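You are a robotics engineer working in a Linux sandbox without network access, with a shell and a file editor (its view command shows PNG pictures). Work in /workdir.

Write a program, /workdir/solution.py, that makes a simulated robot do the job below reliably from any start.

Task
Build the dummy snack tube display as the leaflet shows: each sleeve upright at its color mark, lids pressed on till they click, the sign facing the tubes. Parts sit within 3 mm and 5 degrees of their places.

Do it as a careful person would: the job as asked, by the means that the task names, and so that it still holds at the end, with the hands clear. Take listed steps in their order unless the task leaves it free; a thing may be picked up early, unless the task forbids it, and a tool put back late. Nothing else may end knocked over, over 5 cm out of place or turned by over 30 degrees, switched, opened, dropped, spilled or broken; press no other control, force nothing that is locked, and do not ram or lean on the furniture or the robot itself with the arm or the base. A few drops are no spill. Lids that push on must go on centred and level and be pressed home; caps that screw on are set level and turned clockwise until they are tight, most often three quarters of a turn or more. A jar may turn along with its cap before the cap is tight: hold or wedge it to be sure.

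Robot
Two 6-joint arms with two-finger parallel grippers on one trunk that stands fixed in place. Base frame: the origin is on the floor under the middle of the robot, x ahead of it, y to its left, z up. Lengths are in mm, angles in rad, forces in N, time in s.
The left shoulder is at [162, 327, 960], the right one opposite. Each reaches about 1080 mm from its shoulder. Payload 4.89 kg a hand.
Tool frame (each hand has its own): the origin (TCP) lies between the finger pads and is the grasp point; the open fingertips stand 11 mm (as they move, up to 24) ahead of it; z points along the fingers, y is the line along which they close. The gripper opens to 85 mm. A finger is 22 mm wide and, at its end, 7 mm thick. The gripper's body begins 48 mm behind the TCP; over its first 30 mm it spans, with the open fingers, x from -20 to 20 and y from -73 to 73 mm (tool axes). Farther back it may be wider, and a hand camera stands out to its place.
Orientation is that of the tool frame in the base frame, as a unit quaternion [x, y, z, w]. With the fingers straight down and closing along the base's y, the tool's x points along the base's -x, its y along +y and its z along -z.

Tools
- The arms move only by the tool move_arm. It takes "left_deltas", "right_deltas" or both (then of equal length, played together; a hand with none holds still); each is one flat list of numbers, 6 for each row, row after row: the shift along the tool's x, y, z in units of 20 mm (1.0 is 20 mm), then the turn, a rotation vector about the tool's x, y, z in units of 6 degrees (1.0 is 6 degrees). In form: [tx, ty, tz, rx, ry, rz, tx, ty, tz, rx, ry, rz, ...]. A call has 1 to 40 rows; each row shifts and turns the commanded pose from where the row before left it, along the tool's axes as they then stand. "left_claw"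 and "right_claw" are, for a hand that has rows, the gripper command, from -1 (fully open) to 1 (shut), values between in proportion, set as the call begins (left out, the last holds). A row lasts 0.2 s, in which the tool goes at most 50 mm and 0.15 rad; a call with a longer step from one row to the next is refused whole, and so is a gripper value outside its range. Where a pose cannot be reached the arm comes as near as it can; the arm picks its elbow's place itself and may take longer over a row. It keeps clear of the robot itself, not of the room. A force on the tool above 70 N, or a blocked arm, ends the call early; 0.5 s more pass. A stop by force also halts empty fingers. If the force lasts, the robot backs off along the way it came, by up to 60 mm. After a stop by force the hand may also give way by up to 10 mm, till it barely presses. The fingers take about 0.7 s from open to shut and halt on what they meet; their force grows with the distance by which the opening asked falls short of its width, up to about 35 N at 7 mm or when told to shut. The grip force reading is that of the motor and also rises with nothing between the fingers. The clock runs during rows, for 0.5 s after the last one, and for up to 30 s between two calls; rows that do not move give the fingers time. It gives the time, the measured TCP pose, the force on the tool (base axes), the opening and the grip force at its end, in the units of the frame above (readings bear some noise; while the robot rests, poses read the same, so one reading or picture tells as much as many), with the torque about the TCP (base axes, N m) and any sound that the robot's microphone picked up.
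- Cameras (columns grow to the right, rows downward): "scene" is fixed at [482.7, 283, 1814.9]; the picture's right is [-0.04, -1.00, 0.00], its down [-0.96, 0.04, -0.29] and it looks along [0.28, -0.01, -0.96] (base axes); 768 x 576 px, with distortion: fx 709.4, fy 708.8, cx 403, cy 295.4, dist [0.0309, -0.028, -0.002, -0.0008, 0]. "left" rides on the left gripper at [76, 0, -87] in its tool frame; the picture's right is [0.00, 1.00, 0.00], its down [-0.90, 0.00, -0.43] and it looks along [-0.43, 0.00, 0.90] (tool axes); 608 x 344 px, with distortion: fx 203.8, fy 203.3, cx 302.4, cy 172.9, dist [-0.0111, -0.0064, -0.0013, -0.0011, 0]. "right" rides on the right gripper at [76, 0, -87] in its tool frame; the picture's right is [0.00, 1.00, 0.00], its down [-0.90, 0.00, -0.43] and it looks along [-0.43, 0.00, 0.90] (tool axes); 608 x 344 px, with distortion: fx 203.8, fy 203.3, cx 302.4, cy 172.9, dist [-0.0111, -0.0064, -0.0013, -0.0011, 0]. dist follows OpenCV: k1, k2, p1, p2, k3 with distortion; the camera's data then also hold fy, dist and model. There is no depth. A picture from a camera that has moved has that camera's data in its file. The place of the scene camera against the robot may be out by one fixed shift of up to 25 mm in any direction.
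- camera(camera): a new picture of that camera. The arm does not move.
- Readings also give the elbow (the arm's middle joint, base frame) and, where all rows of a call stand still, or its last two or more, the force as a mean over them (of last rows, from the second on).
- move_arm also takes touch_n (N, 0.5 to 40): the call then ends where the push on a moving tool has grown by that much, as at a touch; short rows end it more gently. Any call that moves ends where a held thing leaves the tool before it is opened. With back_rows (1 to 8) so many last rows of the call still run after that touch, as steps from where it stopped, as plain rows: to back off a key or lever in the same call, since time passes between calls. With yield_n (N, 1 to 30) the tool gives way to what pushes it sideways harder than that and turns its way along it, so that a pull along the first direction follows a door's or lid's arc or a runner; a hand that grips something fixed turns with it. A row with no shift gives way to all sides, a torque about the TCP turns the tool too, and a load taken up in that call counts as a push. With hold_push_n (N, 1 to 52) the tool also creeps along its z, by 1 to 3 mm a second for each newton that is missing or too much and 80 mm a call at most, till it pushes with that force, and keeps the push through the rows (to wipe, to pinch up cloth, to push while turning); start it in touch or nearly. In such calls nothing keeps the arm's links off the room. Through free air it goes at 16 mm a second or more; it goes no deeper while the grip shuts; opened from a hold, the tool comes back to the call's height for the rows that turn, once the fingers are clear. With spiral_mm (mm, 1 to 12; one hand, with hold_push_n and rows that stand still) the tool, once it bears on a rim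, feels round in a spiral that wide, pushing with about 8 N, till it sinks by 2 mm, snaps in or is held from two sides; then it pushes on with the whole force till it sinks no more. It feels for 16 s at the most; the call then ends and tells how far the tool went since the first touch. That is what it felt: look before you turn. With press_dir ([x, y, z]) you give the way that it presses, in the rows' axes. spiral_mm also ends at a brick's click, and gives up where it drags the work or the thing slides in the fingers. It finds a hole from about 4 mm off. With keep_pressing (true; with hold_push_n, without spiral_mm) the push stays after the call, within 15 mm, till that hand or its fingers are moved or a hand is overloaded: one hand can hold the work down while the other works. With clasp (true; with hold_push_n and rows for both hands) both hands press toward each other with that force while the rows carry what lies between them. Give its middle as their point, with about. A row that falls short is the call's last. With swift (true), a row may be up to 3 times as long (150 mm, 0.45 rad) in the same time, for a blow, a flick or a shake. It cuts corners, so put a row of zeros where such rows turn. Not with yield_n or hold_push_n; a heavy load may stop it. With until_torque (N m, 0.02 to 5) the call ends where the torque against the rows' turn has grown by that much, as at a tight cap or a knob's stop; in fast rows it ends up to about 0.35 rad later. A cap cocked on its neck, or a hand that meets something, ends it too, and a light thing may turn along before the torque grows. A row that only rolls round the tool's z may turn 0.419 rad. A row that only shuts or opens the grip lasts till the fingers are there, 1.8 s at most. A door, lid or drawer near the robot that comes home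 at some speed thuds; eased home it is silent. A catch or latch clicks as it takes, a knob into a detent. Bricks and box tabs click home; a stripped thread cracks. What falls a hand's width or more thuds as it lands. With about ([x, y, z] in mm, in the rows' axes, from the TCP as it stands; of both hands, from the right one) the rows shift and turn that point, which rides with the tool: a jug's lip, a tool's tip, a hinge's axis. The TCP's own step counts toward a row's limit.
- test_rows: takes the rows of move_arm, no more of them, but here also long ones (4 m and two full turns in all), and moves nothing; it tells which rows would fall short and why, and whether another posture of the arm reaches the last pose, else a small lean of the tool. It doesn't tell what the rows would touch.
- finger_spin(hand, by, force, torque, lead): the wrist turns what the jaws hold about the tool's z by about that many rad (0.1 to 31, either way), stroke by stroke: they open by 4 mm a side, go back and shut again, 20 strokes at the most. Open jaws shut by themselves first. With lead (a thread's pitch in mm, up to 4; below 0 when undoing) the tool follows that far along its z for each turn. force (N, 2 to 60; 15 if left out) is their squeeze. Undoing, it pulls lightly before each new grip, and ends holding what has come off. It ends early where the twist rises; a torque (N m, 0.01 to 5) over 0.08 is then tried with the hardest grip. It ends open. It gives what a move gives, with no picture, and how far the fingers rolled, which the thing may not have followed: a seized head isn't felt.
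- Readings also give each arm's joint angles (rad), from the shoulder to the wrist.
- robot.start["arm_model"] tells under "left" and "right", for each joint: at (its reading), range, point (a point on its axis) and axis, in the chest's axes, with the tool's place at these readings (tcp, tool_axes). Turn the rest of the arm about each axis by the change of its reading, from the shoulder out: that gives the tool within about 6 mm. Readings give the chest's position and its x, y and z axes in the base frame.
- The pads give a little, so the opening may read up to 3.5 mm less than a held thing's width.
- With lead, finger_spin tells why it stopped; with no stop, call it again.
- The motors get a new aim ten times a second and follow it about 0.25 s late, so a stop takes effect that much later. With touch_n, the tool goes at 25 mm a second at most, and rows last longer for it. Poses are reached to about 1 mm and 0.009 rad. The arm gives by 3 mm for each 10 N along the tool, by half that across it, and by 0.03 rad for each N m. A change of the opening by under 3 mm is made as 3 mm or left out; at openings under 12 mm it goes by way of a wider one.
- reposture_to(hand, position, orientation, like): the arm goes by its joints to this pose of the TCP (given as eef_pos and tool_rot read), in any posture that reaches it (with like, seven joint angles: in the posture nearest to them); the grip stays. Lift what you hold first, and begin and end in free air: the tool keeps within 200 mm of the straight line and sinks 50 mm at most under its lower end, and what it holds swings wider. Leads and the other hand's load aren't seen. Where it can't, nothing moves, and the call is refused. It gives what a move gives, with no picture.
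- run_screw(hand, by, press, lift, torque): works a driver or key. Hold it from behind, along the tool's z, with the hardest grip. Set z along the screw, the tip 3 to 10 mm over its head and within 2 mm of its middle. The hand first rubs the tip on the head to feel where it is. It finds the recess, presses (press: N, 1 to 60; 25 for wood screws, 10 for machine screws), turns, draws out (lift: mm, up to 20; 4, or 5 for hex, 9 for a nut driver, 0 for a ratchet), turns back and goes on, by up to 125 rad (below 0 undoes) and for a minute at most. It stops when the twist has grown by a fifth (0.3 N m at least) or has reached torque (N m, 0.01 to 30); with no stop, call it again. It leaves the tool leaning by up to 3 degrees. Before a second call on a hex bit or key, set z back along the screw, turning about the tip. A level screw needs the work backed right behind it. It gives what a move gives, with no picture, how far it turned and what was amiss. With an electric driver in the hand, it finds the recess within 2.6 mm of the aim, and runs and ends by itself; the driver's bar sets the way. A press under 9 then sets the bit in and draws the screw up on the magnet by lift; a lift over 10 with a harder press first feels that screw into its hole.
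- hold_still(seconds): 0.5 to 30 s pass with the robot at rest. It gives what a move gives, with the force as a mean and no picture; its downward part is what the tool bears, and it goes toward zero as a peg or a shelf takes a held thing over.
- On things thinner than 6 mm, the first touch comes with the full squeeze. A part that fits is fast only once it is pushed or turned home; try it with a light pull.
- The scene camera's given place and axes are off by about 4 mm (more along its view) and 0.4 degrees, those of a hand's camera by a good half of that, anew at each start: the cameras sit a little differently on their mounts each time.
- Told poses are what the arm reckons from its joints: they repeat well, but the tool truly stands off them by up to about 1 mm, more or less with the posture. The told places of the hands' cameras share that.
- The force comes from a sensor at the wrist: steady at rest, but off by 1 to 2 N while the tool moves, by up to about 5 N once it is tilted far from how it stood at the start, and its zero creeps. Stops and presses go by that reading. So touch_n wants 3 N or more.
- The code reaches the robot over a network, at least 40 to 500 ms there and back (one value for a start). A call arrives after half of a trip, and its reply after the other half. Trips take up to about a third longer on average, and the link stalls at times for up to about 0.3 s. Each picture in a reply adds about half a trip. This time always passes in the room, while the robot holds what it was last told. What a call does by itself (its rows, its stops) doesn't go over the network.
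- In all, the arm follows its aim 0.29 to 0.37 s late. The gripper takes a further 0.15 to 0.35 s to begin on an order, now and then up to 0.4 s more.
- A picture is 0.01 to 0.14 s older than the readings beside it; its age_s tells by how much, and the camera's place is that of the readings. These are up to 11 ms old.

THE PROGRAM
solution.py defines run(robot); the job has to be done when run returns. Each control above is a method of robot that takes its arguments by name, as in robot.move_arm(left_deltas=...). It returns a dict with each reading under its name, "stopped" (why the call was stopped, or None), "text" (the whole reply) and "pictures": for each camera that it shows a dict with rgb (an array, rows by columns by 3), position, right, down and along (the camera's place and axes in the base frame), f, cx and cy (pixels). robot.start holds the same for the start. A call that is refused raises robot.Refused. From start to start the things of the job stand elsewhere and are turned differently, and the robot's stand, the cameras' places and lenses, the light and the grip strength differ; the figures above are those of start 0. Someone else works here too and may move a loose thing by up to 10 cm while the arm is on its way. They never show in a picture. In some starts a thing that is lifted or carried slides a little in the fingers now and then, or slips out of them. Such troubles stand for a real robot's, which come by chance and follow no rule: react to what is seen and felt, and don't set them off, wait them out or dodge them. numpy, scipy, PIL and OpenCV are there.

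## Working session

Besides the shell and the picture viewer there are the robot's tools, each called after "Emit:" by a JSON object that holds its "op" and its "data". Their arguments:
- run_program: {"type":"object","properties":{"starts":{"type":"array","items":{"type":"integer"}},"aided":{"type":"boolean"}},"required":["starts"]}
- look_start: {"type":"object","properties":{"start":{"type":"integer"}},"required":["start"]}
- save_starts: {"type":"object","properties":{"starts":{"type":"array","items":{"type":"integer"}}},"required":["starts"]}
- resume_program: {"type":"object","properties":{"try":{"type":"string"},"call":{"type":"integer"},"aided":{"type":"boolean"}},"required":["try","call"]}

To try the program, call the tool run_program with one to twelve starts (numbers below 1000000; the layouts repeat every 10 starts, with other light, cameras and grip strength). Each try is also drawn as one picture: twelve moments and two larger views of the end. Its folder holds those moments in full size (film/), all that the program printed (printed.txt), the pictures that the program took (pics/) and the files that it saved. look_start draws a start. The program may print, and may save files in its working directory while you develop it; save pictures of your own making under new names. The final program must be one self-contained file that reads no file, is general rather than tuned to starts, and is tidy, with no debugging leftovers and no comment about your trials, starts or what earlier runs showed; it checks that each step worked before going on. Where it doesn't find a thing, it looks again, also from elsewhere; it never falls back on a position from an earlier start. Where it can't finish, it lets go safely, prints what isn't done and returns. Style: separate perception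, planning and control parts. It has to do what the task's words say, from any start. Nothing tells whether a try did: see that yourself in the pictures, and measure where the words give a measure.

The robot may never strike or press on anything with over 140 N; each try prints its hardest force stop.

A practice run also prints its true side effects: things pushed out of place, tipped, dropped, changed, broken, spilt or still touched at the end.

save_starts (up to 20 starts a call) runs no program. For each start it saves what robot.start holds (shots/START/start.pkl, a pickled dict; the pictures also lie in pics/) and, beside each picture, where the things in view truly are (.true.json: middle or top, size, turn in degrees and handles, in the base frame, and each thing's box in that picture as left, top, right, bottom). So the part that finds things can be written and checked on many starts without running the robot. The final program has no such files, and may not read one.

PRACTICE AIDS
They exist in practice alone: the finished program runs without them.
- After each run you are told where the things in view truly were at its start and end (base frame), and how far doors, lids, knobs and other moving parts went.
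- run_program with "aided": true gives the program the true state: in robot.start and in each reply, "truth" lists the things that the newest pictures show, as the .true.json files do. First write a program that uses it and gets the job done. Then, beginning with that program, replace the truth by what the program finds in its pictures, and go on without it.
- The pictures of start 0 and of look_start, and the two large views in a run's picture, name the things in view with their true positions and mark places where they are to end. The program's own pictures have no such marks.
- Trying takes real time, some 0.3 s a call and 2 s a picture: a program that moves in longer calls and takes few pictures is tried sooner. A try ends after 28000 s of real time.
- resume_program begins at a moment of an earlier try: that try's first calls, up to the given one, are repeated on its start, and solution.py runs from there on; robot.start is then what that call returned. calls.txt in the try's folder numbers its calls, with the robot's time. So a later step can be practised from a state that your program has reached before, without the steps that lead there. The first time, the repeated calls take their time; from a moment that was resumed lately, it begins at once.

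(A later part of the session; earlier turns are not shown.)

```bash
cd /workdir/dev && cat p0_head.py p1_see.py
```

```text
"""Builds the snack tube display: weights, cores, sleeves, lids, then the sign.

The file has five parts: the model of the things, perception, planning, control and the job.
Lengths are in mm, angles in rad, forces in N, places in the robot's base frame.
"""
import collections
import itertools
import math
from dataclasses import dataclass, field, replace
from functools import cached_property, partial

import cv2
import numpy as np
from scipy.sparse.csgraph import dijkstra
from scipy.spatial.distance import cdist
from scipy.spatial.transform import Rotation

# ======================================================================================
# The things
# ======================================================================================

UP = np.array([0.0, 0.0, 1.0])
NOMINAL_TABLE_Z = 740.0
COLORS = ("green", "pink", "blue")

# The stand's x runs along it and its y from the marks to the slot. The sign is printed on its -y face.
BOXES = {"stand": (270.0, 120.0, 23.0), "sign": (200.0, 3.0, 180.0), "rest": (120.0, 56.0, 21.0),
         "leaflet": (420.0, 4.0, 297.0)}
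STAND_HALF, STAND_HEIGHT = (135.0, 60.0), 23.0
POCKET_X, POCKET_Y, POCKET_DEPTH = (-87.0, 0.0, 87.0), -14.0, 5.0
MARK_HALF, MARK_Y = (26.0, 6.5), -53.5
SLOT_HALF, SLOT_Y, SLOT_DEPTH = (101.0, 1.9), 46.05, 17.0
SIGN_HALF, SIGN_HEIGHT, SIGN_STRIPE = 100.0, 180.0, 6.0
REST_HALF, REST_HEIGHT, REST_FLOOR = (60.0, 28.0), 21.0, 5.0
LEAFLET_LEAN = math.radians(30)

DISC_HEIGHT, KNOB_RADIUS, KNOB_TOP_RADIUS = 9.5, 11.0, 9.4
CORE_TOP_RADIUS, CORE_TAPER, CORE_BORE = 21.8, 2.5, 11.5
SLEEVE_BORE, SLEEVE_BAND = 24.3, 6.5


@dataclass(frozen=True)
class Shape:
    """A round part: its size, where and how hard it is gripped, and how it joins the display."""
    radius: float
    height: float
    grip_width: float
    tip_height: float       # of the fingertips over the part's foot
    squeeze: float          # how far the opening asked falls short of the width
    seat: float             # of its foot over the pocket's floor, once it is home
    entry: float            # the same, where it first meets what it goes on


SHAPES = {
    "weight": Shape(27.0, 29.0, 22.0, 12.0, 22.0, 0.0, POCKET_DEPTH),
    "core": Shape(24.0, 82.5, 48.0, 52.0, 20.0, DISC_HEIGHT, 29.0),
    "sleeve": Shape(27.0, 86.0, 54.0, 56.0, 3.0, DISC_HEIGHT, DISC_HEIGHT + 82.5),
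    "lid": Shape(29.35, 14.5, 59.0, 2.0, 7.0, DISC_HEIGHT + 74.0, DISC_HEIGHT + 86.0),
}
DISC = Shape(27.0, DISC_HEIGHT, 54.0, -3.0, 20.0, 0.0, 0.0)      # by which an overturned weight is gripped
FALLEN_TILTS = {"weight": (2.27, np.pi), "core": (np.pi / 2,), "sleeve": (np.pi / 2,), "lid": ()}


def wrap(angle):
    return (angle + np.pi) % (2 * np.pi) - np.pi


def unit(v):
    return v / np.maximum(np.linalg.norm(v, axis=-1, keepdims=True), 1e-9)


def heading(angle):
    return np.array([math.cos(angle), math.sin(angle), 0.0])


def turn_z(angle):
    c, s = math.cos(angle), math.sin(angle)
    return np.array([[c, -s, 0.0], [s, c, 0.0], [0.0, 0.0, 1.0]])


def turn(vector):
    return Rotation.from_rotvec(vector).as_matrix()


@dataclass(frozen=True, eq=False)
class Frame:
    """A place and its axes (the columns of R)."""
    p: np.ndarray
    R: np.ndarray = field(default_factory=lambda: np.eye(3))

    def __matmul__(self, other):
        axes = self.R @ other.R     # squared up, as rounding errors would grow from fit to fit
        return Frame(self.p + self.R @ other.p, 1.5 * axes - 0.5 * axes @ axes.T @ axes)

    def inverse(self):
        return Frame(-self.R.T @ self.p, self.R.T)

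    def to_world(self, points):
        return np.asarray(points, float) @ self.R.T + self.p

    def to_local(self, points):
        return (np.asarray(points, float) - self.p) @ self.R

    def shifted(self, by):
        return Frame(self.p + by, self.R)

    def turned(self, vector, about):
        """Turned by a rotation vector in the base's axes about a point."""
        spin = turn(vector)
        return Frame(about + spin @ (self.p - about), spin @ self.R)

    def carry(self, balls):
        """Balls (x, y, z, radius) given in this frame, in the base's."""
        return np.c_[self.to_world(balls[:, :3]), balls[:, 3]]

    @property
    def yaw(self):
        return math.atan2(self.R[1, 0], self.R[0, 0])

    @property
    def tilt(self):
        return math.acos(np.clip(self.R[2, 2], -1, 1))


ORIGIN = Frame(np.zeros(3))


def angle_between(a, b):
    return Rotation.from_matrix(a.R.T @ b.R).magnitude()


def standing(x, y, z, yaw=0.0):
    return Frame(np.array([x, y, z], float), turn_z(yaw))


def upside_down(height):
    """The frame of a thing of this height, turned over in its place, in its own."""
    return Frame(height * UP, np.diag([1.0, -1.0, -1.0]))


def axes_along(directions):
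    """Axes with these z and a level x."""
    z = unit(directions)
    x = unit(np.cross(z, UP) + [1e-7, 0, 0])
    return np.stack([x, np.cross(z, x), z], -1)


def grid(*axes):
    return np.stack(np.meshgrid(*axes, indexing="ij"), -1).reshape(-1, len(axes)).astype(float)


HAND_CAMERA = Frame(np.array([75.7, 0.0, -87.0]), turn([0, -0.4453, 0]) @ turn_z(np.pi / 2))    # in the tool frame


def fingertip_reach(opening):
    """How far the fingertips stand ahead of the TCP; they swing on a parallel linkage."""
    return math.sqrt(57.5 ** 2 - (opening / 2 - 5.7) ** 2) - 33.0


def hand_balls(opening):
    """The hand as balls (x, y, z, radius) in the tool frame."""
    half, tip = opening / 2, fingertip_reach(opening)
    balls = []
    for side in (-1, 1):
        for x in (-7.0, 0.0, 7.0):
            balls += [(x, side * (half + 3.7), tip - back, 4.0) for back in (4, 11, 18, 26)]
        balls += [(x, side * (half + 7.5), tip - 16, 4.5) for x in (-6.0, 6.0)]
        for x in (-6.0, 6.0):
            balls += [(x, side * (half + 8), tip - 27, 7.5), (x, side * (half + 10), tip - 40, 9.5),
                      (x, side * (half + 22), tip - 51, 9.5)]
        for share in (0.3, 0.65, 1.0):
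            z = (tip - 51) * (1 - share) - 84 * share
            balls += [(x, side * ((half + 22) * (1 - share) + 52 * share), z, 12.0) for x in (-8.0, 8.0)]
        balls += [(x, side * (half + 7), tip - 45, 7.5) for x in (-12.0, 12.0)]
        balls += [(x, side * (half / 2 + 10), (tip - 105) / 2, 9.0) for x in (-11.0, 11.0)]
        balls += [(x, side * 10, -62.0, 13.0) for x in (-8.0, 8.0)] + [(0.0, side * 22, -82.0, 22.0)]
    balls += [(0.0, 0.0, -105.0, 41.0), (0.0, 0.0, -140.0, 46.0)]
    balls += [(82.0, 0.0, -97.0, 22.0), (55.0, 0.0, -112.0, 12.0)]
    balls += [(-48.0, y, z, 22.0) for y in (-15.0, 15.0) for z in (-112.0, -132.0)]
    return np.array(balls)


@dataclass(eq=False)
class Thing:
    """Something on the table. Its frame's origin is the middle of its foot."""
    kind: str
    frame: Frame
    error: float = 30.0     # how well its place is known
    sure: bool = True       # false while it may have been moved or have fallen
    votes: np.ndarray = field(default_factory=lambda: np.zeros(len(COLORS)))

    @property
    def color(self):
        """A sleeve's colour, once enough of its side has been seen."""
        return COLORS[self.votes.argmax()] if self.votes.max() > 5 + 0.7 * self.votes.sum() else None

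    @property
    def upright(self):
        return self.frame.tilt < 0.1

    @property
    def half(self):
        """Half of its size along its own axes."""
        if self.kind in SHAPES:
            shape = SHAPES[self.kind]
            return np.array([shape.radius, shape.radius, shape.height / 2])
        return np.array(BOXES[self.kind]) / 2

    @property
    def centre(self):
        return self.frame.to_world(self.half[2] * UP)

    def surface(self):
        """Points that span its hull."""
        if self.kind in SHAPES:
            angles = np.arange(20) * np.pi / 10
            ring = np.stack([np.cos(angles), np.sin(angles), 0 * angles], 1)
            levels = [(self.half[0], 0.0), (self.half[0], 2 * self.half[2])]
            if self.kind == "weight":
                levels[1:] = [(self.half[0], DISC_HEIGHT), (KNOB_RADIUS, 2 * self.half[2])]
            return self.frame.to_world(np.vstack([radius * ring + z * UP for radius, z in levels]))
        shares = np.linspace(-1, 1, 7)
        return self.frame.to_world(grid(shares, (-1, 1), shares + 1) * self.half)

    def distance(self, points):
        """How far points lie outside of it."""
        local = self.frame.to_local(points)
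        if self.kind not in SHAPES:
            gaps = [np.abs(local - self.half[2] * UP) - self.half]
        else:
            across, pieces = np.hypot(local[..., 0], local[..., 1]), [(self.half[0], self.half[2])]
            if self.kind == "weight":
                pieces = [(self.half[0], DISC_HEIGHT / 2), (KNOB_RADIUS, self.half[2])]
            gaps = [np.stack([across - radius, np.abs(local[..., 2] - half) - half], -1) for radius, half in pieces]
        return np.minimum.reduce([np.linalg.norm(np.maximum(gap, 0), axis=-1) + np.minimum(gap.max(-1), 0)
                                  for gap in gaps])


def resting(kind, place, yaw=0.0, tilt=0.0):
    """The frame of a thing that rests with its middle over a place, its top tilted toward its +y."""
    thing = Thing(kind, Frame(np.zeros(3), turn_z(yaw) @ turn([-tilt, 0, 0])))
    return thing.frame.shifted(place - np.r_[thing.centre[:2], thing.surface()[:, 2].min()])

# ======================================================================================
# Perception
# ======================================================================================

ANY_TINT = (0.0, 0.0, 0.0)
BRIGHT = (0.58, 0.58, 0.58)
DARK = (-0.58, -0.58, -0.58)
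YELLOW = (0.55, 0.55, -0.63)
WARM = (0.71, 0.0, -0.71)
PINK = (0.71, -0.71, 0.0)
HUES = {"yellow": (42, 72, 0.18), "wood": (16, 54, 0.24), "green": (85, 170, 0.3), "pink": (300, 358, 0.3),
        "blue": (198, 245, 0.35)}     # from, to (degrees) and the least saturation
SLIVER = 0.015      # the angle under which a face's two edges run together


def camera_frame(picture):
    axes = np.array([picture["right"], picture["down"], picture["along"]], float).T
    return Frame(np.array(picture["position"], float), Rotation.from_matrix(axes).as_matrix())


@dataclass
class Calibration:
    """A camera's true frame in the told one, and by how much what it shows may still be out."""
    slack: float
    correction: Frame = ORIGIN


class View:
    """One picture with its camera."""

    def __init__(self, picture, calibration):
        self.told, self.calibration = camera_frame(picture), calibration
        self.frame = self.told @ calibration.correction
        self.focal = np.array([picture["f"], picture.get("fy", picture["f"])], float)
        self.middle = np.array([picture["cx"], picture["cy"]], float)
        self.dist = np.array(picture.get("dist", np.zeros(5)), float)
        self.rgb = cv2.GaussianBlur(np.asarray(picture["rgb"], np.float32), (0, 0), 0.6)
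        self.size = np.array(self.rgb.shape[1::-1])
        self.robot_depth = np.full(self.rgb.shape[:2], np.inf, np.float32)

    @cached_property
    def colors(self):
        """For each name of a colour, the pixels that have it."""
        hue, saturation, value = cv2.split(cv2.cvtColor(self.rgb / 255, cv2.COLOR_RGB2HSV))
        grey = saturation < 0.3
        dull = value[grey & (value > 0.1) & (value < 0.62) & np.isinf(self.robot_depth)]
        table = np.median(dull) if dull.size else 0.4
        found = {name: (hue > low) & (hue < high) & (saturation > least) & (value > 0.12)
                 for name, (low, high, least) in HUES.items()}
        glaring = value > 0.92
        found["wood"] &= (hue < 42) | (glaring & (saturation < 0.5))
        found["yellow"] &= (saturation > 0.5) | (value > 0.75)
        wood, white = found["wood"], grey & (value > 1.5 * table)
        bore = (wood & (value < 1.6 * table)) | (value < 0.5 * table)
        found.update({"grey": grey, "pale": grey & (value > 1.05 * table), "white": white, "table": grey & ~white,
                      "lit wood": wood & (value > table), "no wood": ~wood, "glare": grey & (value > 0.97),
                      "tube": np.logical_or.reduce([found[name] for name in COLORS] + [bore]),
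                      "print": found["pink"] | found["yellow"] | wood})
        return found

    @cached_property
    def grain(self):
        """How clearly the picture changes along one direction, as the cosine and sine of twice its angle."""
        dx, dy = (cv2.Sobel(self.rgb, cv2.CV_32F, *order) / 8 for order in ((1, 0), (0, 1)))
        xx, yy, xy = (cv2.GaussianBlur(product.sum(-1), (0, 0), 0.8) for product in (dx * dx, dy * dy, dx * dy))
        return np.stack([xx - yy, 2 * xy], -1) / (xx + yy + 10.0 ** 2)[..., None]

    def lens(self, local):
        """Pixels of points given in the camera's frame."""
        flat = local[..., :2] / np.maximum(local[..., 2:], 5.0)
        x, y = flat[..., 0], flat[..., 1]
        k1, k2, p1, p2, k3 = self.dist
        r2 = np.minimum(x * x + y * y, 4.0)
        gain = 1 + r2 * (k1 + r2 * (k2 + r2 * k3))
        near = r2 < 4.0
        bent = np.stack([x * gain + near * (2 * p1 * x * y + p2 * (r2 + 2 * x * x)),
                         y * gain + near * (p1 * (r2 + 2 * y * y) + 2 * p2 * x * y)], -1)
        return bent * self.focal + self.middle

    def pixels(self, points):
        return self.lens(self.frame.to_local(points))

    def error(self, places):
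        """How well this picture tells the place of what stands there."""
        rays = self.frame.p - places
        return self.calibration.slack + 0.7 * (rays ** 2).sum(-1) / (self.focal[0] * np.maximum(rays[..., 2], 10))

    def inside(self, pixels, margin=2):
        return ((pixels >= margin) & (pixels <= self.size - 1 - margin)).all(-1)

    def at(self, image, pixels):
        """An image's values at the nearest pixels."""
        whole = np.clip(np.rint(pixels), 0, self.size - 1).astype(int)
        return image[whole[..., 1], whole[..., 0]]

    def _cover(self, depth, points, distance):
        local = self.frame.to_local(points)
        local = local[local[:, 2] > 10]
        if len(local) >= 3:
            hull = cv2.convexHull(np.rint(np.clip(self.lens(local), -4000, 4000)).astype(np.int32))
            x, y, w, h = cv2.boundingRect(hull)
            window = depth[max(y, 0):max(y + h, 0), max(x, 0):max(x + w, 0)]
            if window.size:
                mask = np.zeros(window.shape, np.uint8)
                cv2.fillConvexPoly(mask, hull - (max(x, 0), max(y, 0)), 1)
                window[(mask > 0) & (window > distance)] = distance

    def mask_robot(self, balls):
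        """Marks what the robot hides, given as balls (x, y, z, radius)."""
        angles = np.arange(10) * np.pi / 5
        for *centre, radius in balls:
            ray = centre - self.frame.p
            if np.linalg.norm(ray) > radius + 10:
                side = unit(np.cross(ray, self.frame.R[:, 0]))
                ring = np.outer(np.cos(angles), side) + np.outer(np.sin(angles), unit(np.cross(ray, side)))
< truncated lines 359-452 >
...e], angles.shape)
    return radius * radial + heights[:, None] * UP, UP, radial, tint, in_sight


def line_edge(eyes, spacing, a, b, outward, tint, face=UP, unless=None):
    """A straight edge of a face. It is left out where the face across it (unless) shows as a sliver."""
    a, b, face = np.array(a, float), np.array(b, float), np.array(face, float)
    count = max(1, round((np.linalg.norm(b - a) - 4) / spacing))
    points = (a + b) / 2 + np.outer((np.arange(count) + 0.5) / count - 0.5, b - a - 4 * unit(b - a))
    rays = eyes[:, None] - points
    in_sight = unit(rays) @ face > 0.08
    if unless:
        width = (rays @ np.array(outward, float)) * unless / (rays ** 2).sum(-1)
        in_sight &= (width < 0) | (width > SLIVER)
    return points, unit(b - a), np.array(outward, float), tint, in_sight


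def rectangle_edges(eyes, spacing, middle, half, z, tint, sides=(0, 1, 2, 3), unless=None):
    corners = [(middle[0] + sx * half[0], middle[1] + sy * half[1], z)
               for sx, sy in ((-1, -1), (1, -1), (1, 1), (-1, 1), (-1, -1))]
    outward = [(0, -1, 0), (1, 0, 0), (0, 1, 0), (-1, 0, 0)]
    return [line_edge(eyes, spacing, corners[i], corners[i + 1], outward[i], tint, unless=unless) for i in sides]


def face_edges(eyes, spacing, kind, side, tint, stripe=0.0):
    """The edges of a card's front (side -1) or back below a stripe along its top, the bottom one first."""
    width, thickness, height = np.array(BOXES[kind]) - stripe * UP
    corners = [(x * width / 2, side * thickness / 2, z * height) for x, z in ((-1, 0), (1, 0), (1, 1), (-1, 1), (-1, 0))]
    outward = [(0, 0, -1), (1, 0, 0), (0, 0, 1), (-1, 0, 0)]
    return [line_edge(eyes, spacing, a, b, out, tint, (0, side, 0)) for a, b, out in zip(corners, corners[1:], outward)]


def outline(kind, eyes, density=1.0):
    """The edges of a kind of thing, as seen from each of some places in its own frame."""
    n, spacing = round(64 * density), 3.0 / density
    if kind in SHAPES:
        radius, top = SHAPES[kind].radius, SHAPES[kind].height
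    if kind == "weight":
        pieces = [ring_edge(eyes, n, radius, DISC_HEIGHT, 90, 0, ANY_TINT, ANY_TINT),
                  ring_edge(eyes, n // 2, KNOB_TOP_RADIUS, top, 90, 40, ANY_TINT, ANY_TINT),
                  ring_edge(eyes, n, radius, 0.0, -90, -90, ANY_TINT, ANY_TINT),
                  side_edges(eyes, n // 16, KNOB_RADIUS, DISC_HEIGHT, top - 3, ANY_TINT)]
    elif kind == "core":
        pieces = [ring_edge(eyes, n, CORE_TOP_RADIUS, top, 90, 30, WARM, ANY_TINT),
                  ring_edge(eyes, n, radius, top - CORE_TAPER, 30, 0, WARM, BRIGHT, top),
                  ring_edge(eyes, n, radius, 0.0, 0, -90, WARM),
                  ring_edge(eyes, n // 2, CORE_BORE, 0.0, -90, -90, BRIGHT, BRIGHT),
                  side_edges(eyes, n // 4, radius, 0.0, top - CORE_TAPER, WARM)]
    elif kind == "sleeve":
        pieces = [ring_edge(eyes, n, radius, top, 90, 0, ANY_TINT, ANY_TINT),
                  ring_edge(eyes, n, SLEEVE_BORE, top, 90, 90, DARK, DARK),
                  ring_edge(eyes, n, radius - 0.8, SLEEVE_BAND, 0, 0, DARK, DARK, top),
                  side_edges(eyes, n // 4, radius, SLEEVE_BAND, top, ANY_TINT)]
    elif kind == "lid":
        pieces = [ring_edge(eyes, n, radius, top, 90, 0, YELLOW, BRIGHT, top),
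                  ring_edge(eyes, n, radius, 0.0, 0, -90, YELLOW),
                  side_edges(eyes, n // 16, radius, 0.0, top, YELLOW)]
    elif kind == "stand":
        pieces = rectangle_edges(eyes, spacing, (0, 0), STAND_HALF, STAND_HEIGHT, BRIGHT, unless=STAND_HEIGHT)
        pieces += rectangle_edges(eyes, spacing, (0, SLOT_Y), SLOT_HALF, STAND_HEIGHT, DARK)
        for x in POCKET_X:
            pieces += rectangle_edges(eyes, spacing, (x, MARK_Y), MARK_HALF, STAND_HEIGHT, DARK, (1, 2, 3))
    elif kind == "leaflet":
        pieces = face_edges(eyes, 3 * spacing, kind, -1, BRIGHT)
    elif kind == "sign":
        pieces = face_edges(eyes, spacing, kind, -1, PINK, SIGN_STRIPE) + face_edges(eyes, spacing, kind, 1, ANY_TINT)
        pieces += rectangle_edges(eyes, spacing, (0, 0), (SIGN_HALF, BOXES[kind][1] / 2), SIGN_HEIGHT, BRIGHT, (0, 2))
    elif kind == "rest":
        pieces = rectangle_edges(eyes, spacing, (0, 0), REST_HALF, REST_HEIGHT, WARM)
        pieces = [piece[:4] + (piece[4] & (piece[0][:, 1] * eyes[:, 1:2] > -3000),) for piece in pieces]
        for side in (-1, 1):
            pieces += [(piece[0] + REST_FLOOR * UP,) + piece[1:4] + (piece[4] | (np.abs(unit(eyes)[:, 1:2]) < 0.1),)
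                       for piece in face_edges(eyes, 2 * spacing, "sign", side, ANY_TINT)[1:]]
    return Outline.joined(pieces)


class Sighting:
    """The edges of one thing in one view, found near where they are expected, but for those that are in a socket."""

    def __init__(self, view, kind, depth, socket=None):
        self.view, self.kind, self.depth, self.socket = view, kind, depth, socket

    def search(self, pose, reach):
        """The pose is the thing's frame in the camera's."""
        edges = outline(self.kind, pose.inverse().p[None])
        local = pose.to_world(edges.points[0])
        sunk = self.socket is not None and self.socket.distance(self.view.frame.to_world(local)) < 1
        edges = edges.first(edges.in_sight[0] & self.view.unhidden(local, self.depth) & np.logical_not(sunk))
        self.points = edges.points
        pixels = self.view.lens(pose.to_world(edges.points))
        normals = unit(self.view.lens(pose.to_world(edges.points + 0.2 * edges.tangents)) - pixels)[:, ::-1] * [1, -1]
        out = self.view.lens(pose.to_world(edges.points + 0.2 * edges.outward)) - pixels
        self.normals = normals * np.where((normals * out).sum(1) < 0, -1, 1)[:, None]
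        offsets = strengths = brighter = np.zeros(0)
        if len(pixels):
            offsets, strengths, brighter = self.view.find_edges(pixels, self.normals, edges.tints, reach)
        self.glow = np.tanh(brighter / 30)
        self.found = pixels + offsets[:, None] * self.normals
        self.trust = strengths ** 2 / (strengths ** 2 + 12.0 ** 2)

    def errors(self, pose, glow=0.0):
        """In pixels along the normals. Bright things look wider by the glow."""
        return ((self.view.lens(pose.to_world(self.points)) - self.found) * self.normals).sum(1) + glow * self.glow


@dataclass
class Fit:
    values: np.ndarray
    spread: np.ndarray      # what is left of each value's uncertainty
    match: float            # the share of the edges in sight that were found where they belong
    count: int


def adjust(sightings, model, spread, reaches=(4.0, 2.5, 1.5, 1.5), start=None):
    """Fits values, each near zero within its spread, so that the edges meet those in the pictures.

    For the values, the model gives each sighting's (pose, glow).
    """
    spread = np.array(spread, float)
    values = np.zeros(len(spread)) if start is None else np.array(start, float)

    def errors(at):
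        return np.concatenate([s.errors(*placed) for s, placed in zip(sightings, model(at))])

    for reach in reaches:
        for sighting, (pose, _) in zip(sightings, model(values)):
            sighting.search(pose, reach)
        trust, error = np.concatenate([s.trust for s in sightings]), errors(values)
        slopes = np.stack([(errors(values + 0.01 * step) - error) * 100 for step in np.diag(spread)], 1)
        move = np.zeros(len(spread))
        for scale in np.array([0.6, 0.4, 0.3, 0.3]) * reach:
            weights = 1.5 * trust / (1 + ((error + slopes @ move) / scale) ** 2) ** 2
            information = slopes.T @ (weights[:, None] * slopes) + np.eye(len(spread))
            move = -np.linalg.solve(information, slopes.T @ (weights * error) + values / spread)
        values = values + move * spread
    match = (trust * (np.abs(errors(values)) < 0.8)).sum() / max(len(trust), 1)
    return Fit(values, spread * np.sqrt(np.diag(np.linalg.inv(information))), match, len(trust))


@dataclass
class Probe:
    """Points of a thing, in its own frame, that show a colour, if they are seen from their side."""
    points: np.ndarray
    color: str
    facing: tuple = (0, 0, 0)
    least_cosine: float = -1.0


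def probes(kind):
    if kind == "stand":
        around = np.r_[grid((-152, 152), (-40, 0, 40), [12]), grid((-110, -40, 40, 110), (-77, 77), [12])]
        return [Probe(grid((-128, -44, 44, 128), (-38, 0, 32), [STAND_HEIGHT]), "white"), Probe(around, "table")]
    if kind == "leaflet":
        row = np.linspace(-198, 198, 9)
        return [Probe(np.r_[grid(row, [0], [12]), grid((-200, 200), [0], (60, 110, 160, 210))], "white"),
                Probe(np.r_[grid(row, [-10], [-12]), grid((-224, 224), [0], (10, 40))], "table")]
    if kind == "rest":
        around = np.r_[grid((-74, 74), (-20, 20), [12]), grid((-45, 0, 45), (-44, 44), [12])]
        halves = [Probe(grid((-52, -18, 18, 52), [18 * side], [REST_HEIGHT]), "wood", (0, side, 0), -0.03)
                  for side in (-1, 1)]
        return halves + [Probe(around, "no wood"),
                         Probe(grid((-88, 0, 88), [0], (35, 100, 170)), "print", (0, -1, 0), 0.15),
                         Probe(grid((-88, 0, 88), [0], (35, 100, 170)), "grey", (0, 1, 0), 0.15)]
    radius, top = SHAPES[kind].radius, SHAPES[kind].height
    ring = 0.7 * radius * np.array([heading(angle) for angle in np.arange(6) * np.pi / 3])
    if kind == "weight":
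        return [Probe(ring + DISC_HEIGHT * UP, "pale")]
    color = {"core": "lit wood", "sleeve": "tube", "lid": "yellow"}[kind]
    return [Probe(np.r_[ring + (top - 3) * UP, ring + 0.4 * top * UP], color)]


def color_scores(view, kind, places, axes, depth, glare=False):
    """For each place, how well the picture's colours suit a thing that stands there.

    The axes hold for all places, or there are some for each. With glare, washed-out pixels suit too.
    """
    scores = np.ones(len(places))
    for probe in probes(kind):
        local = view.frame.to_local(places[:, None] + probe.points @ np.swapaxes(axes, -1, -2))
        seen, pixels = view.unhidden(local, depth), view.lens(local)
        suits = view.at(view.colors[probe.color], pixels) | (glare and view.at(view.colors["glare"], pixels))
        share = (suits & seen).sum(1) / np.maximum(seen.sum(1), 0.6 * len(probe.points))
        facing = (unit(view.frame.p - places) * (axes @ probe.facing)).sum(-1) > probe.least_cosine
        scores *= np.where(facing, share, 1.0)
    return scores


def edge_scores(view, kind, places, axes, depth):
    """The same for the directions of the picture's edges. Also gives the share of the outline in sight."""
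    scores, shares = [], []
    for some in np.array_split(np.arange(len(places)), len(places) // 1500 + 1):
        own = axes if axes.ndim == 2 else axes[some]
        edges = outline(kind, ((view.frame.p - places[some])[:, None] @ own)[:, 0], 0.4)
        to_camera = np.swapaxes(own, -1, -2) @ view.frame.R
        local = view.frame.to_local(places[some])[:, None] + edges.points @ to_camera
        pixels = view.lens(local)
        x, y = np.moveaxis(unit(view.lens(local + 0.3 * edges.tangents @ to_camera) - pixels), -1, 0)
        seen = edges.in_sight & view.unhidden(local, depth)
        grain = view.at(view.grain, pixels)
        agreement = ((y * y - x * x) * grain[..., 0] - 2 * x * y * grain[..., 1]) * seen
        count = np.maximum(edges.in_sight.sum(1), 1)
        scores.append(agreement.sum(1) / np.maximum(seen.sum(1), 0.6 * count))
        shares.append(seen.sum(1) / count)
    return np.concatenate(scores), np.concatenate(shares)


def find(view, kind, ground, depth, tilt=0.0, count=4):
    """The likeliest frames of a kind of thing that rests on some of the ground's points, with their scores."""
    is_round = kind in SHAPES
    step = {"leaflet": 0.04, "stand": 0.07, "rest": 0.1}.get(kind, 0.17)
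    yaws = [0.0] if is_round and abs(math.sin(tilt)) < 0.1 else np.arange(0, 2 * np.pi, step)
    pixels = view.pixels(ground + Thing(kind, resting(kind, np.zeros(3), 0.0, tilt)).centre)
    nearby = cv2.blur(view.colors[probes(kind)[0].color].astype(np.float32), (21, 21))
    ground = ground[view.inside(pixels, -20) & (view.at(nearby, pixels) > 0.1)]
    tries = []
    for yaw in yaws:
        origin = resting(kind, np.zeros(3), yaw, tilt)
        colors = color_scores(view, kind, ground + origin.p, origin.R, depth)
        likely = colors > 0.35
        edges = edge_scores(view, kind, ground[likely] + origin.p, origin.R, depth)[0]
        tries.append(np.c_[colors[likely] * (0.2 + edges), ground[likely], np.full(len(edges), yaw)])
    tries = np.vstack(tries)
    found = []
    while len(tries) and len(found) < count:
        best = tries[tries[:, 0].argmax()]
        tries = tries[np.linalg.norm(tries[:, 1:3] - best[1:3], axis=1) > (30 if is_round else 70)]
        found.append(climb(view, kind, best[1:4], best[4], tilt, depth, len(yaws) > 1 and step))
    return sorted(found, key=lambda pair: -pair[0])


def climb(view, kind, place, yaw, tilt, depth, yaw_step):
    """Betters a rough place and yaw on ever finer grids. Returns (score, frame)."""
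    turns = (0, np.pi) if kind in ("stand", "rest") else (0,)
    for size in (4.0, 2.0, 1.0) if kind not in SHAPES else (1.5, 0.7):
        places, tries = place + grid(*[np.arange(-3, 4) * size] * 2, [0]), []
        for angle in yaw + np.add.outer(turns, np.arange(-3, 4) * yaw_step * size / 8 if yaw_step else [0]).ravel():
            origin = resting(kind, np.zeros(3), angle, tilt)
            scores = (edge_scores(view, kind, places + origin.p, origin.R, depth)[0]
                      * np.sqrt(color_scores(view, kind, places + origin.p, origin.R, depth)))
            tries.append((scores.max(), scores.argmax(), angle))
        score, index, yaw = max(tries)
        place = places[index]
    return score, resting(kind, place, yaw, tilt)


def swarm(views, depths, kind, centres, directions):
    """Breeds guesses at a round part's middle and axis toward what suits several views. Returns its best frame."""
    random, half = np.random.default_rng(0), SHAPES[kind].height / 2
    for scatter in (9.0, 7.0, 5.0, 4.0, 3.0, 2.0, 1.5, 1.0, 0.0):
        axes = axes_along(directions)
        places = centres - half * axes[..., 2]
        colors = sum(color_scores(view, kind, places, axes, depth) for view, depth in zip(views, depths))
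        likely = np.argsort(-colors)[:700]
        edges = sum(edge_scores(view, kind, places[likely], axes[likely], depth)[0] for view, depth in zip(views, depths))
        best = likely[np.argsort(-colors[likely] * (0.25 + edges / len(views)))[:35]]
        parents = np.resize(best, 700)
        noise = random.normal(0, scatter, (700, 6)) * random.random((700, 1)) * (np.arange(700) >= len(best))[:, None]
        centres, directions = centres[parents] + noise[:, :3], axes[parents, :, 2] + noise[:, 3:] / 30
    return Frame(places[best[0]], axes[best[0]])
```

```bash
cd /workdir/dev && sed -n 112,215p p1_see.py
```

```text
        for *centre, radius in balls:
            ray = centre - self.frame.p
            if np.linalg.norm(ray) > radius + 10:
                side = unit(np.cross(ray, self.frame.R[:, 0]))
                ring = np.outer(np.cos(angles), side) + np.outer(np.sin(angles), unit(np.cross(ray, side)))
                self._cover(self.robot_depth, centre + 1.08 * radius * ring, np.linalg.norm(ray) - radius - 80)

    def depth_of(self, things):
        """For each pixel, how far away the robot or the nearest of these things is."""
        depth = self.robot_depth.copy()
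        for thing in things:
            if thing.kind != "stand":
                self._cover(depth, thing.surface(), np.linalg.norm(thing.centre - self.frame.p))
        return cv2.erode(depth, np.ones((5, 5), np.uint8))

    def unhidden(self, local, depth):
        pixels = self.lens(local)
        return (self.inside(pixels) & (local[..., 2] > 20)
                & (np.linalg.norm(local, axis=-1) < self.at(depth, pixels)))

    def find_edges(self, pixels, normals, tints, reach):
        """Looks along each normal for an edge whose inner side has more of the tint.

        Returns the edges' offsets in pixels, their strengths and how much brighter their inner sides are.
        """
        steps = np.arange(-math.ceil(2 * reach) - 2, math.ceil(2 * reach) + 3) / 2
        along = normals[:, ::-1] * [1, -1]
        profile = 0.0
        for aside in (-1.0, 0.0, 1.0):
            samples = (pixels + aside * along)[:, None] + steps[:, None] * normals[:, None]
            profile = profile + cv2.remap(self.rgb, samples.astype(np.float32), None, cv2.INTER_CUBIC,
                                          borderMode=cv2.BORDER_REPLICATE) / 3
        fall = profile[:, :-2] - profile[:, 2:]
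        contrast = np.linalg.norm(fall, axis=-1)
        tinted = np.maximum(np.einsum("nsc,nc->ns", fall, tints) - 1.0, 0)
        strength = np.where(tints.any(1)[:, None], np.sqrt(tinted * contrast), contrast)
        before, here, after = strength[:, :-2], strength[:, 1:-1], strength[:, 2:]
        places = steps[2:-2]
        merit = np.where((here >= before) & (here > after) & (here > 4),
                         np.sqrt(np.abs(here)) * np.exp(-(places / reach) ** 2), 0)
        rows, best = np.arange(len(pixels)), merit.argmax(1)
        a, b, c = before[rows, best], here[rows, best], after[rows, best]
        offsets = places[best] + 0.25 * np.clip((c - a) / np.maximum(2 * b - a - c, 1e-6), -1, 1)
        return offsets, np.where(merit[rows, best] > 0, b, 0.0), fall[rows, best + 1].mean(-1)


@dataclass
class Outline:
    """Points on a thing's edges in its own frame, each with the edge's direction, the way out
    of the thing, the tint of its inner side and whether it is in sight."""
    points: np.ndarray
    tangents: np.ndarray
    outward: np.ndarray
    tints: np.ndarray
    in_sight: np.ndarray

    @staticmethod
    def joined(pieces):
        """Each piece is a tuple of the five fields, broadcast to (eyes, points)."""
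        columns = [[np.broadcast_to(value, piece[4].shape + (3,)) for value in piece[:4]] + [piece[4]]
                   for piece in pieces]
        return Outline(*(np.concatenate(column, axis=1) for column in zip(*columns)))

    def first(self, keep):
        """The kept points of the first eye."""
        return Outline(*(value[0][keep] for value in vars(self).values()))


def ring_edge(eyes, count, radius, z, upper, lower, tint, crease=None, below=None):
    """A round edge between two faces, whose normals rise by the given degrees.

    The tint holds where the edge is a contour. Where both faces are in sight, the edge is left
    out unless its upper side's tint is given as the crease, and the face below is no mere sliver.
    """
    angles = (np.arange(count) + 0.5) * 2 * np.pi / count
    radial = np.stack([np.cos(angles), np.sin(angles), 0 * angles], 1)
    points = radius * radial + z * UP
    rays = eyes[:, None] - points

    def normal(degrees):
        return math.cos(math.radians(degrees)) * radial + math.sin(math.radians(degrees)) * UP

    over, under = (rays * normal(upper)).sum(-1), (rays * normal(lower)).sum(-1)
    both, in_sight = (over > 0) & (under > 0), (over > 0) != (under > 0)
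    if crease:
        in_sight |= both & (under * (below or 1e3) > SLIVER * (rays ** 2).sum(-1))
    middle = (upper + lower) / 2
    return (points, np.cross(UP, radial), np.where(both[..., None], normal(middle - 90), normal(middle)),
            np.where(both[..., None], crease or tint, tint), in_sight)


def side_edges(eyes, count, radius, low, high, tint):
    """The two lines along which a cylinder's side turns away from the eye."""
    distance = np.hypot(eyes[:, 0], eyes[:, 1])
    spread = np.arccos(np.clip(radius / np.maximum(distance, 1e-6), 0, 1))
    angles = np.arctan2(eyes[:, 1], eyes[:, 0])[:, None] + spread[:, None] * np.repeat([-1, 1], count)
    radial = np.stack([np.cos(angles), np.sin(angles), 0 * angles], -1)
    heights = np.tile(low + (high - low) * (np.arange(count) + 0.5) / count, 2)
    in_sight = np.broadcast_to((distance > 1.3 * radius)[:, None], angles.shape)
    return radius * radial + heights[:, None] * UP, UP, radial, tint, in_sight


def line_edge(eyes, spacing, a, b, outward, tint, face=UP, unless=None):
    """A straight edge of a face. It is left out where the face across it (unless) shows as a sliver."""
```

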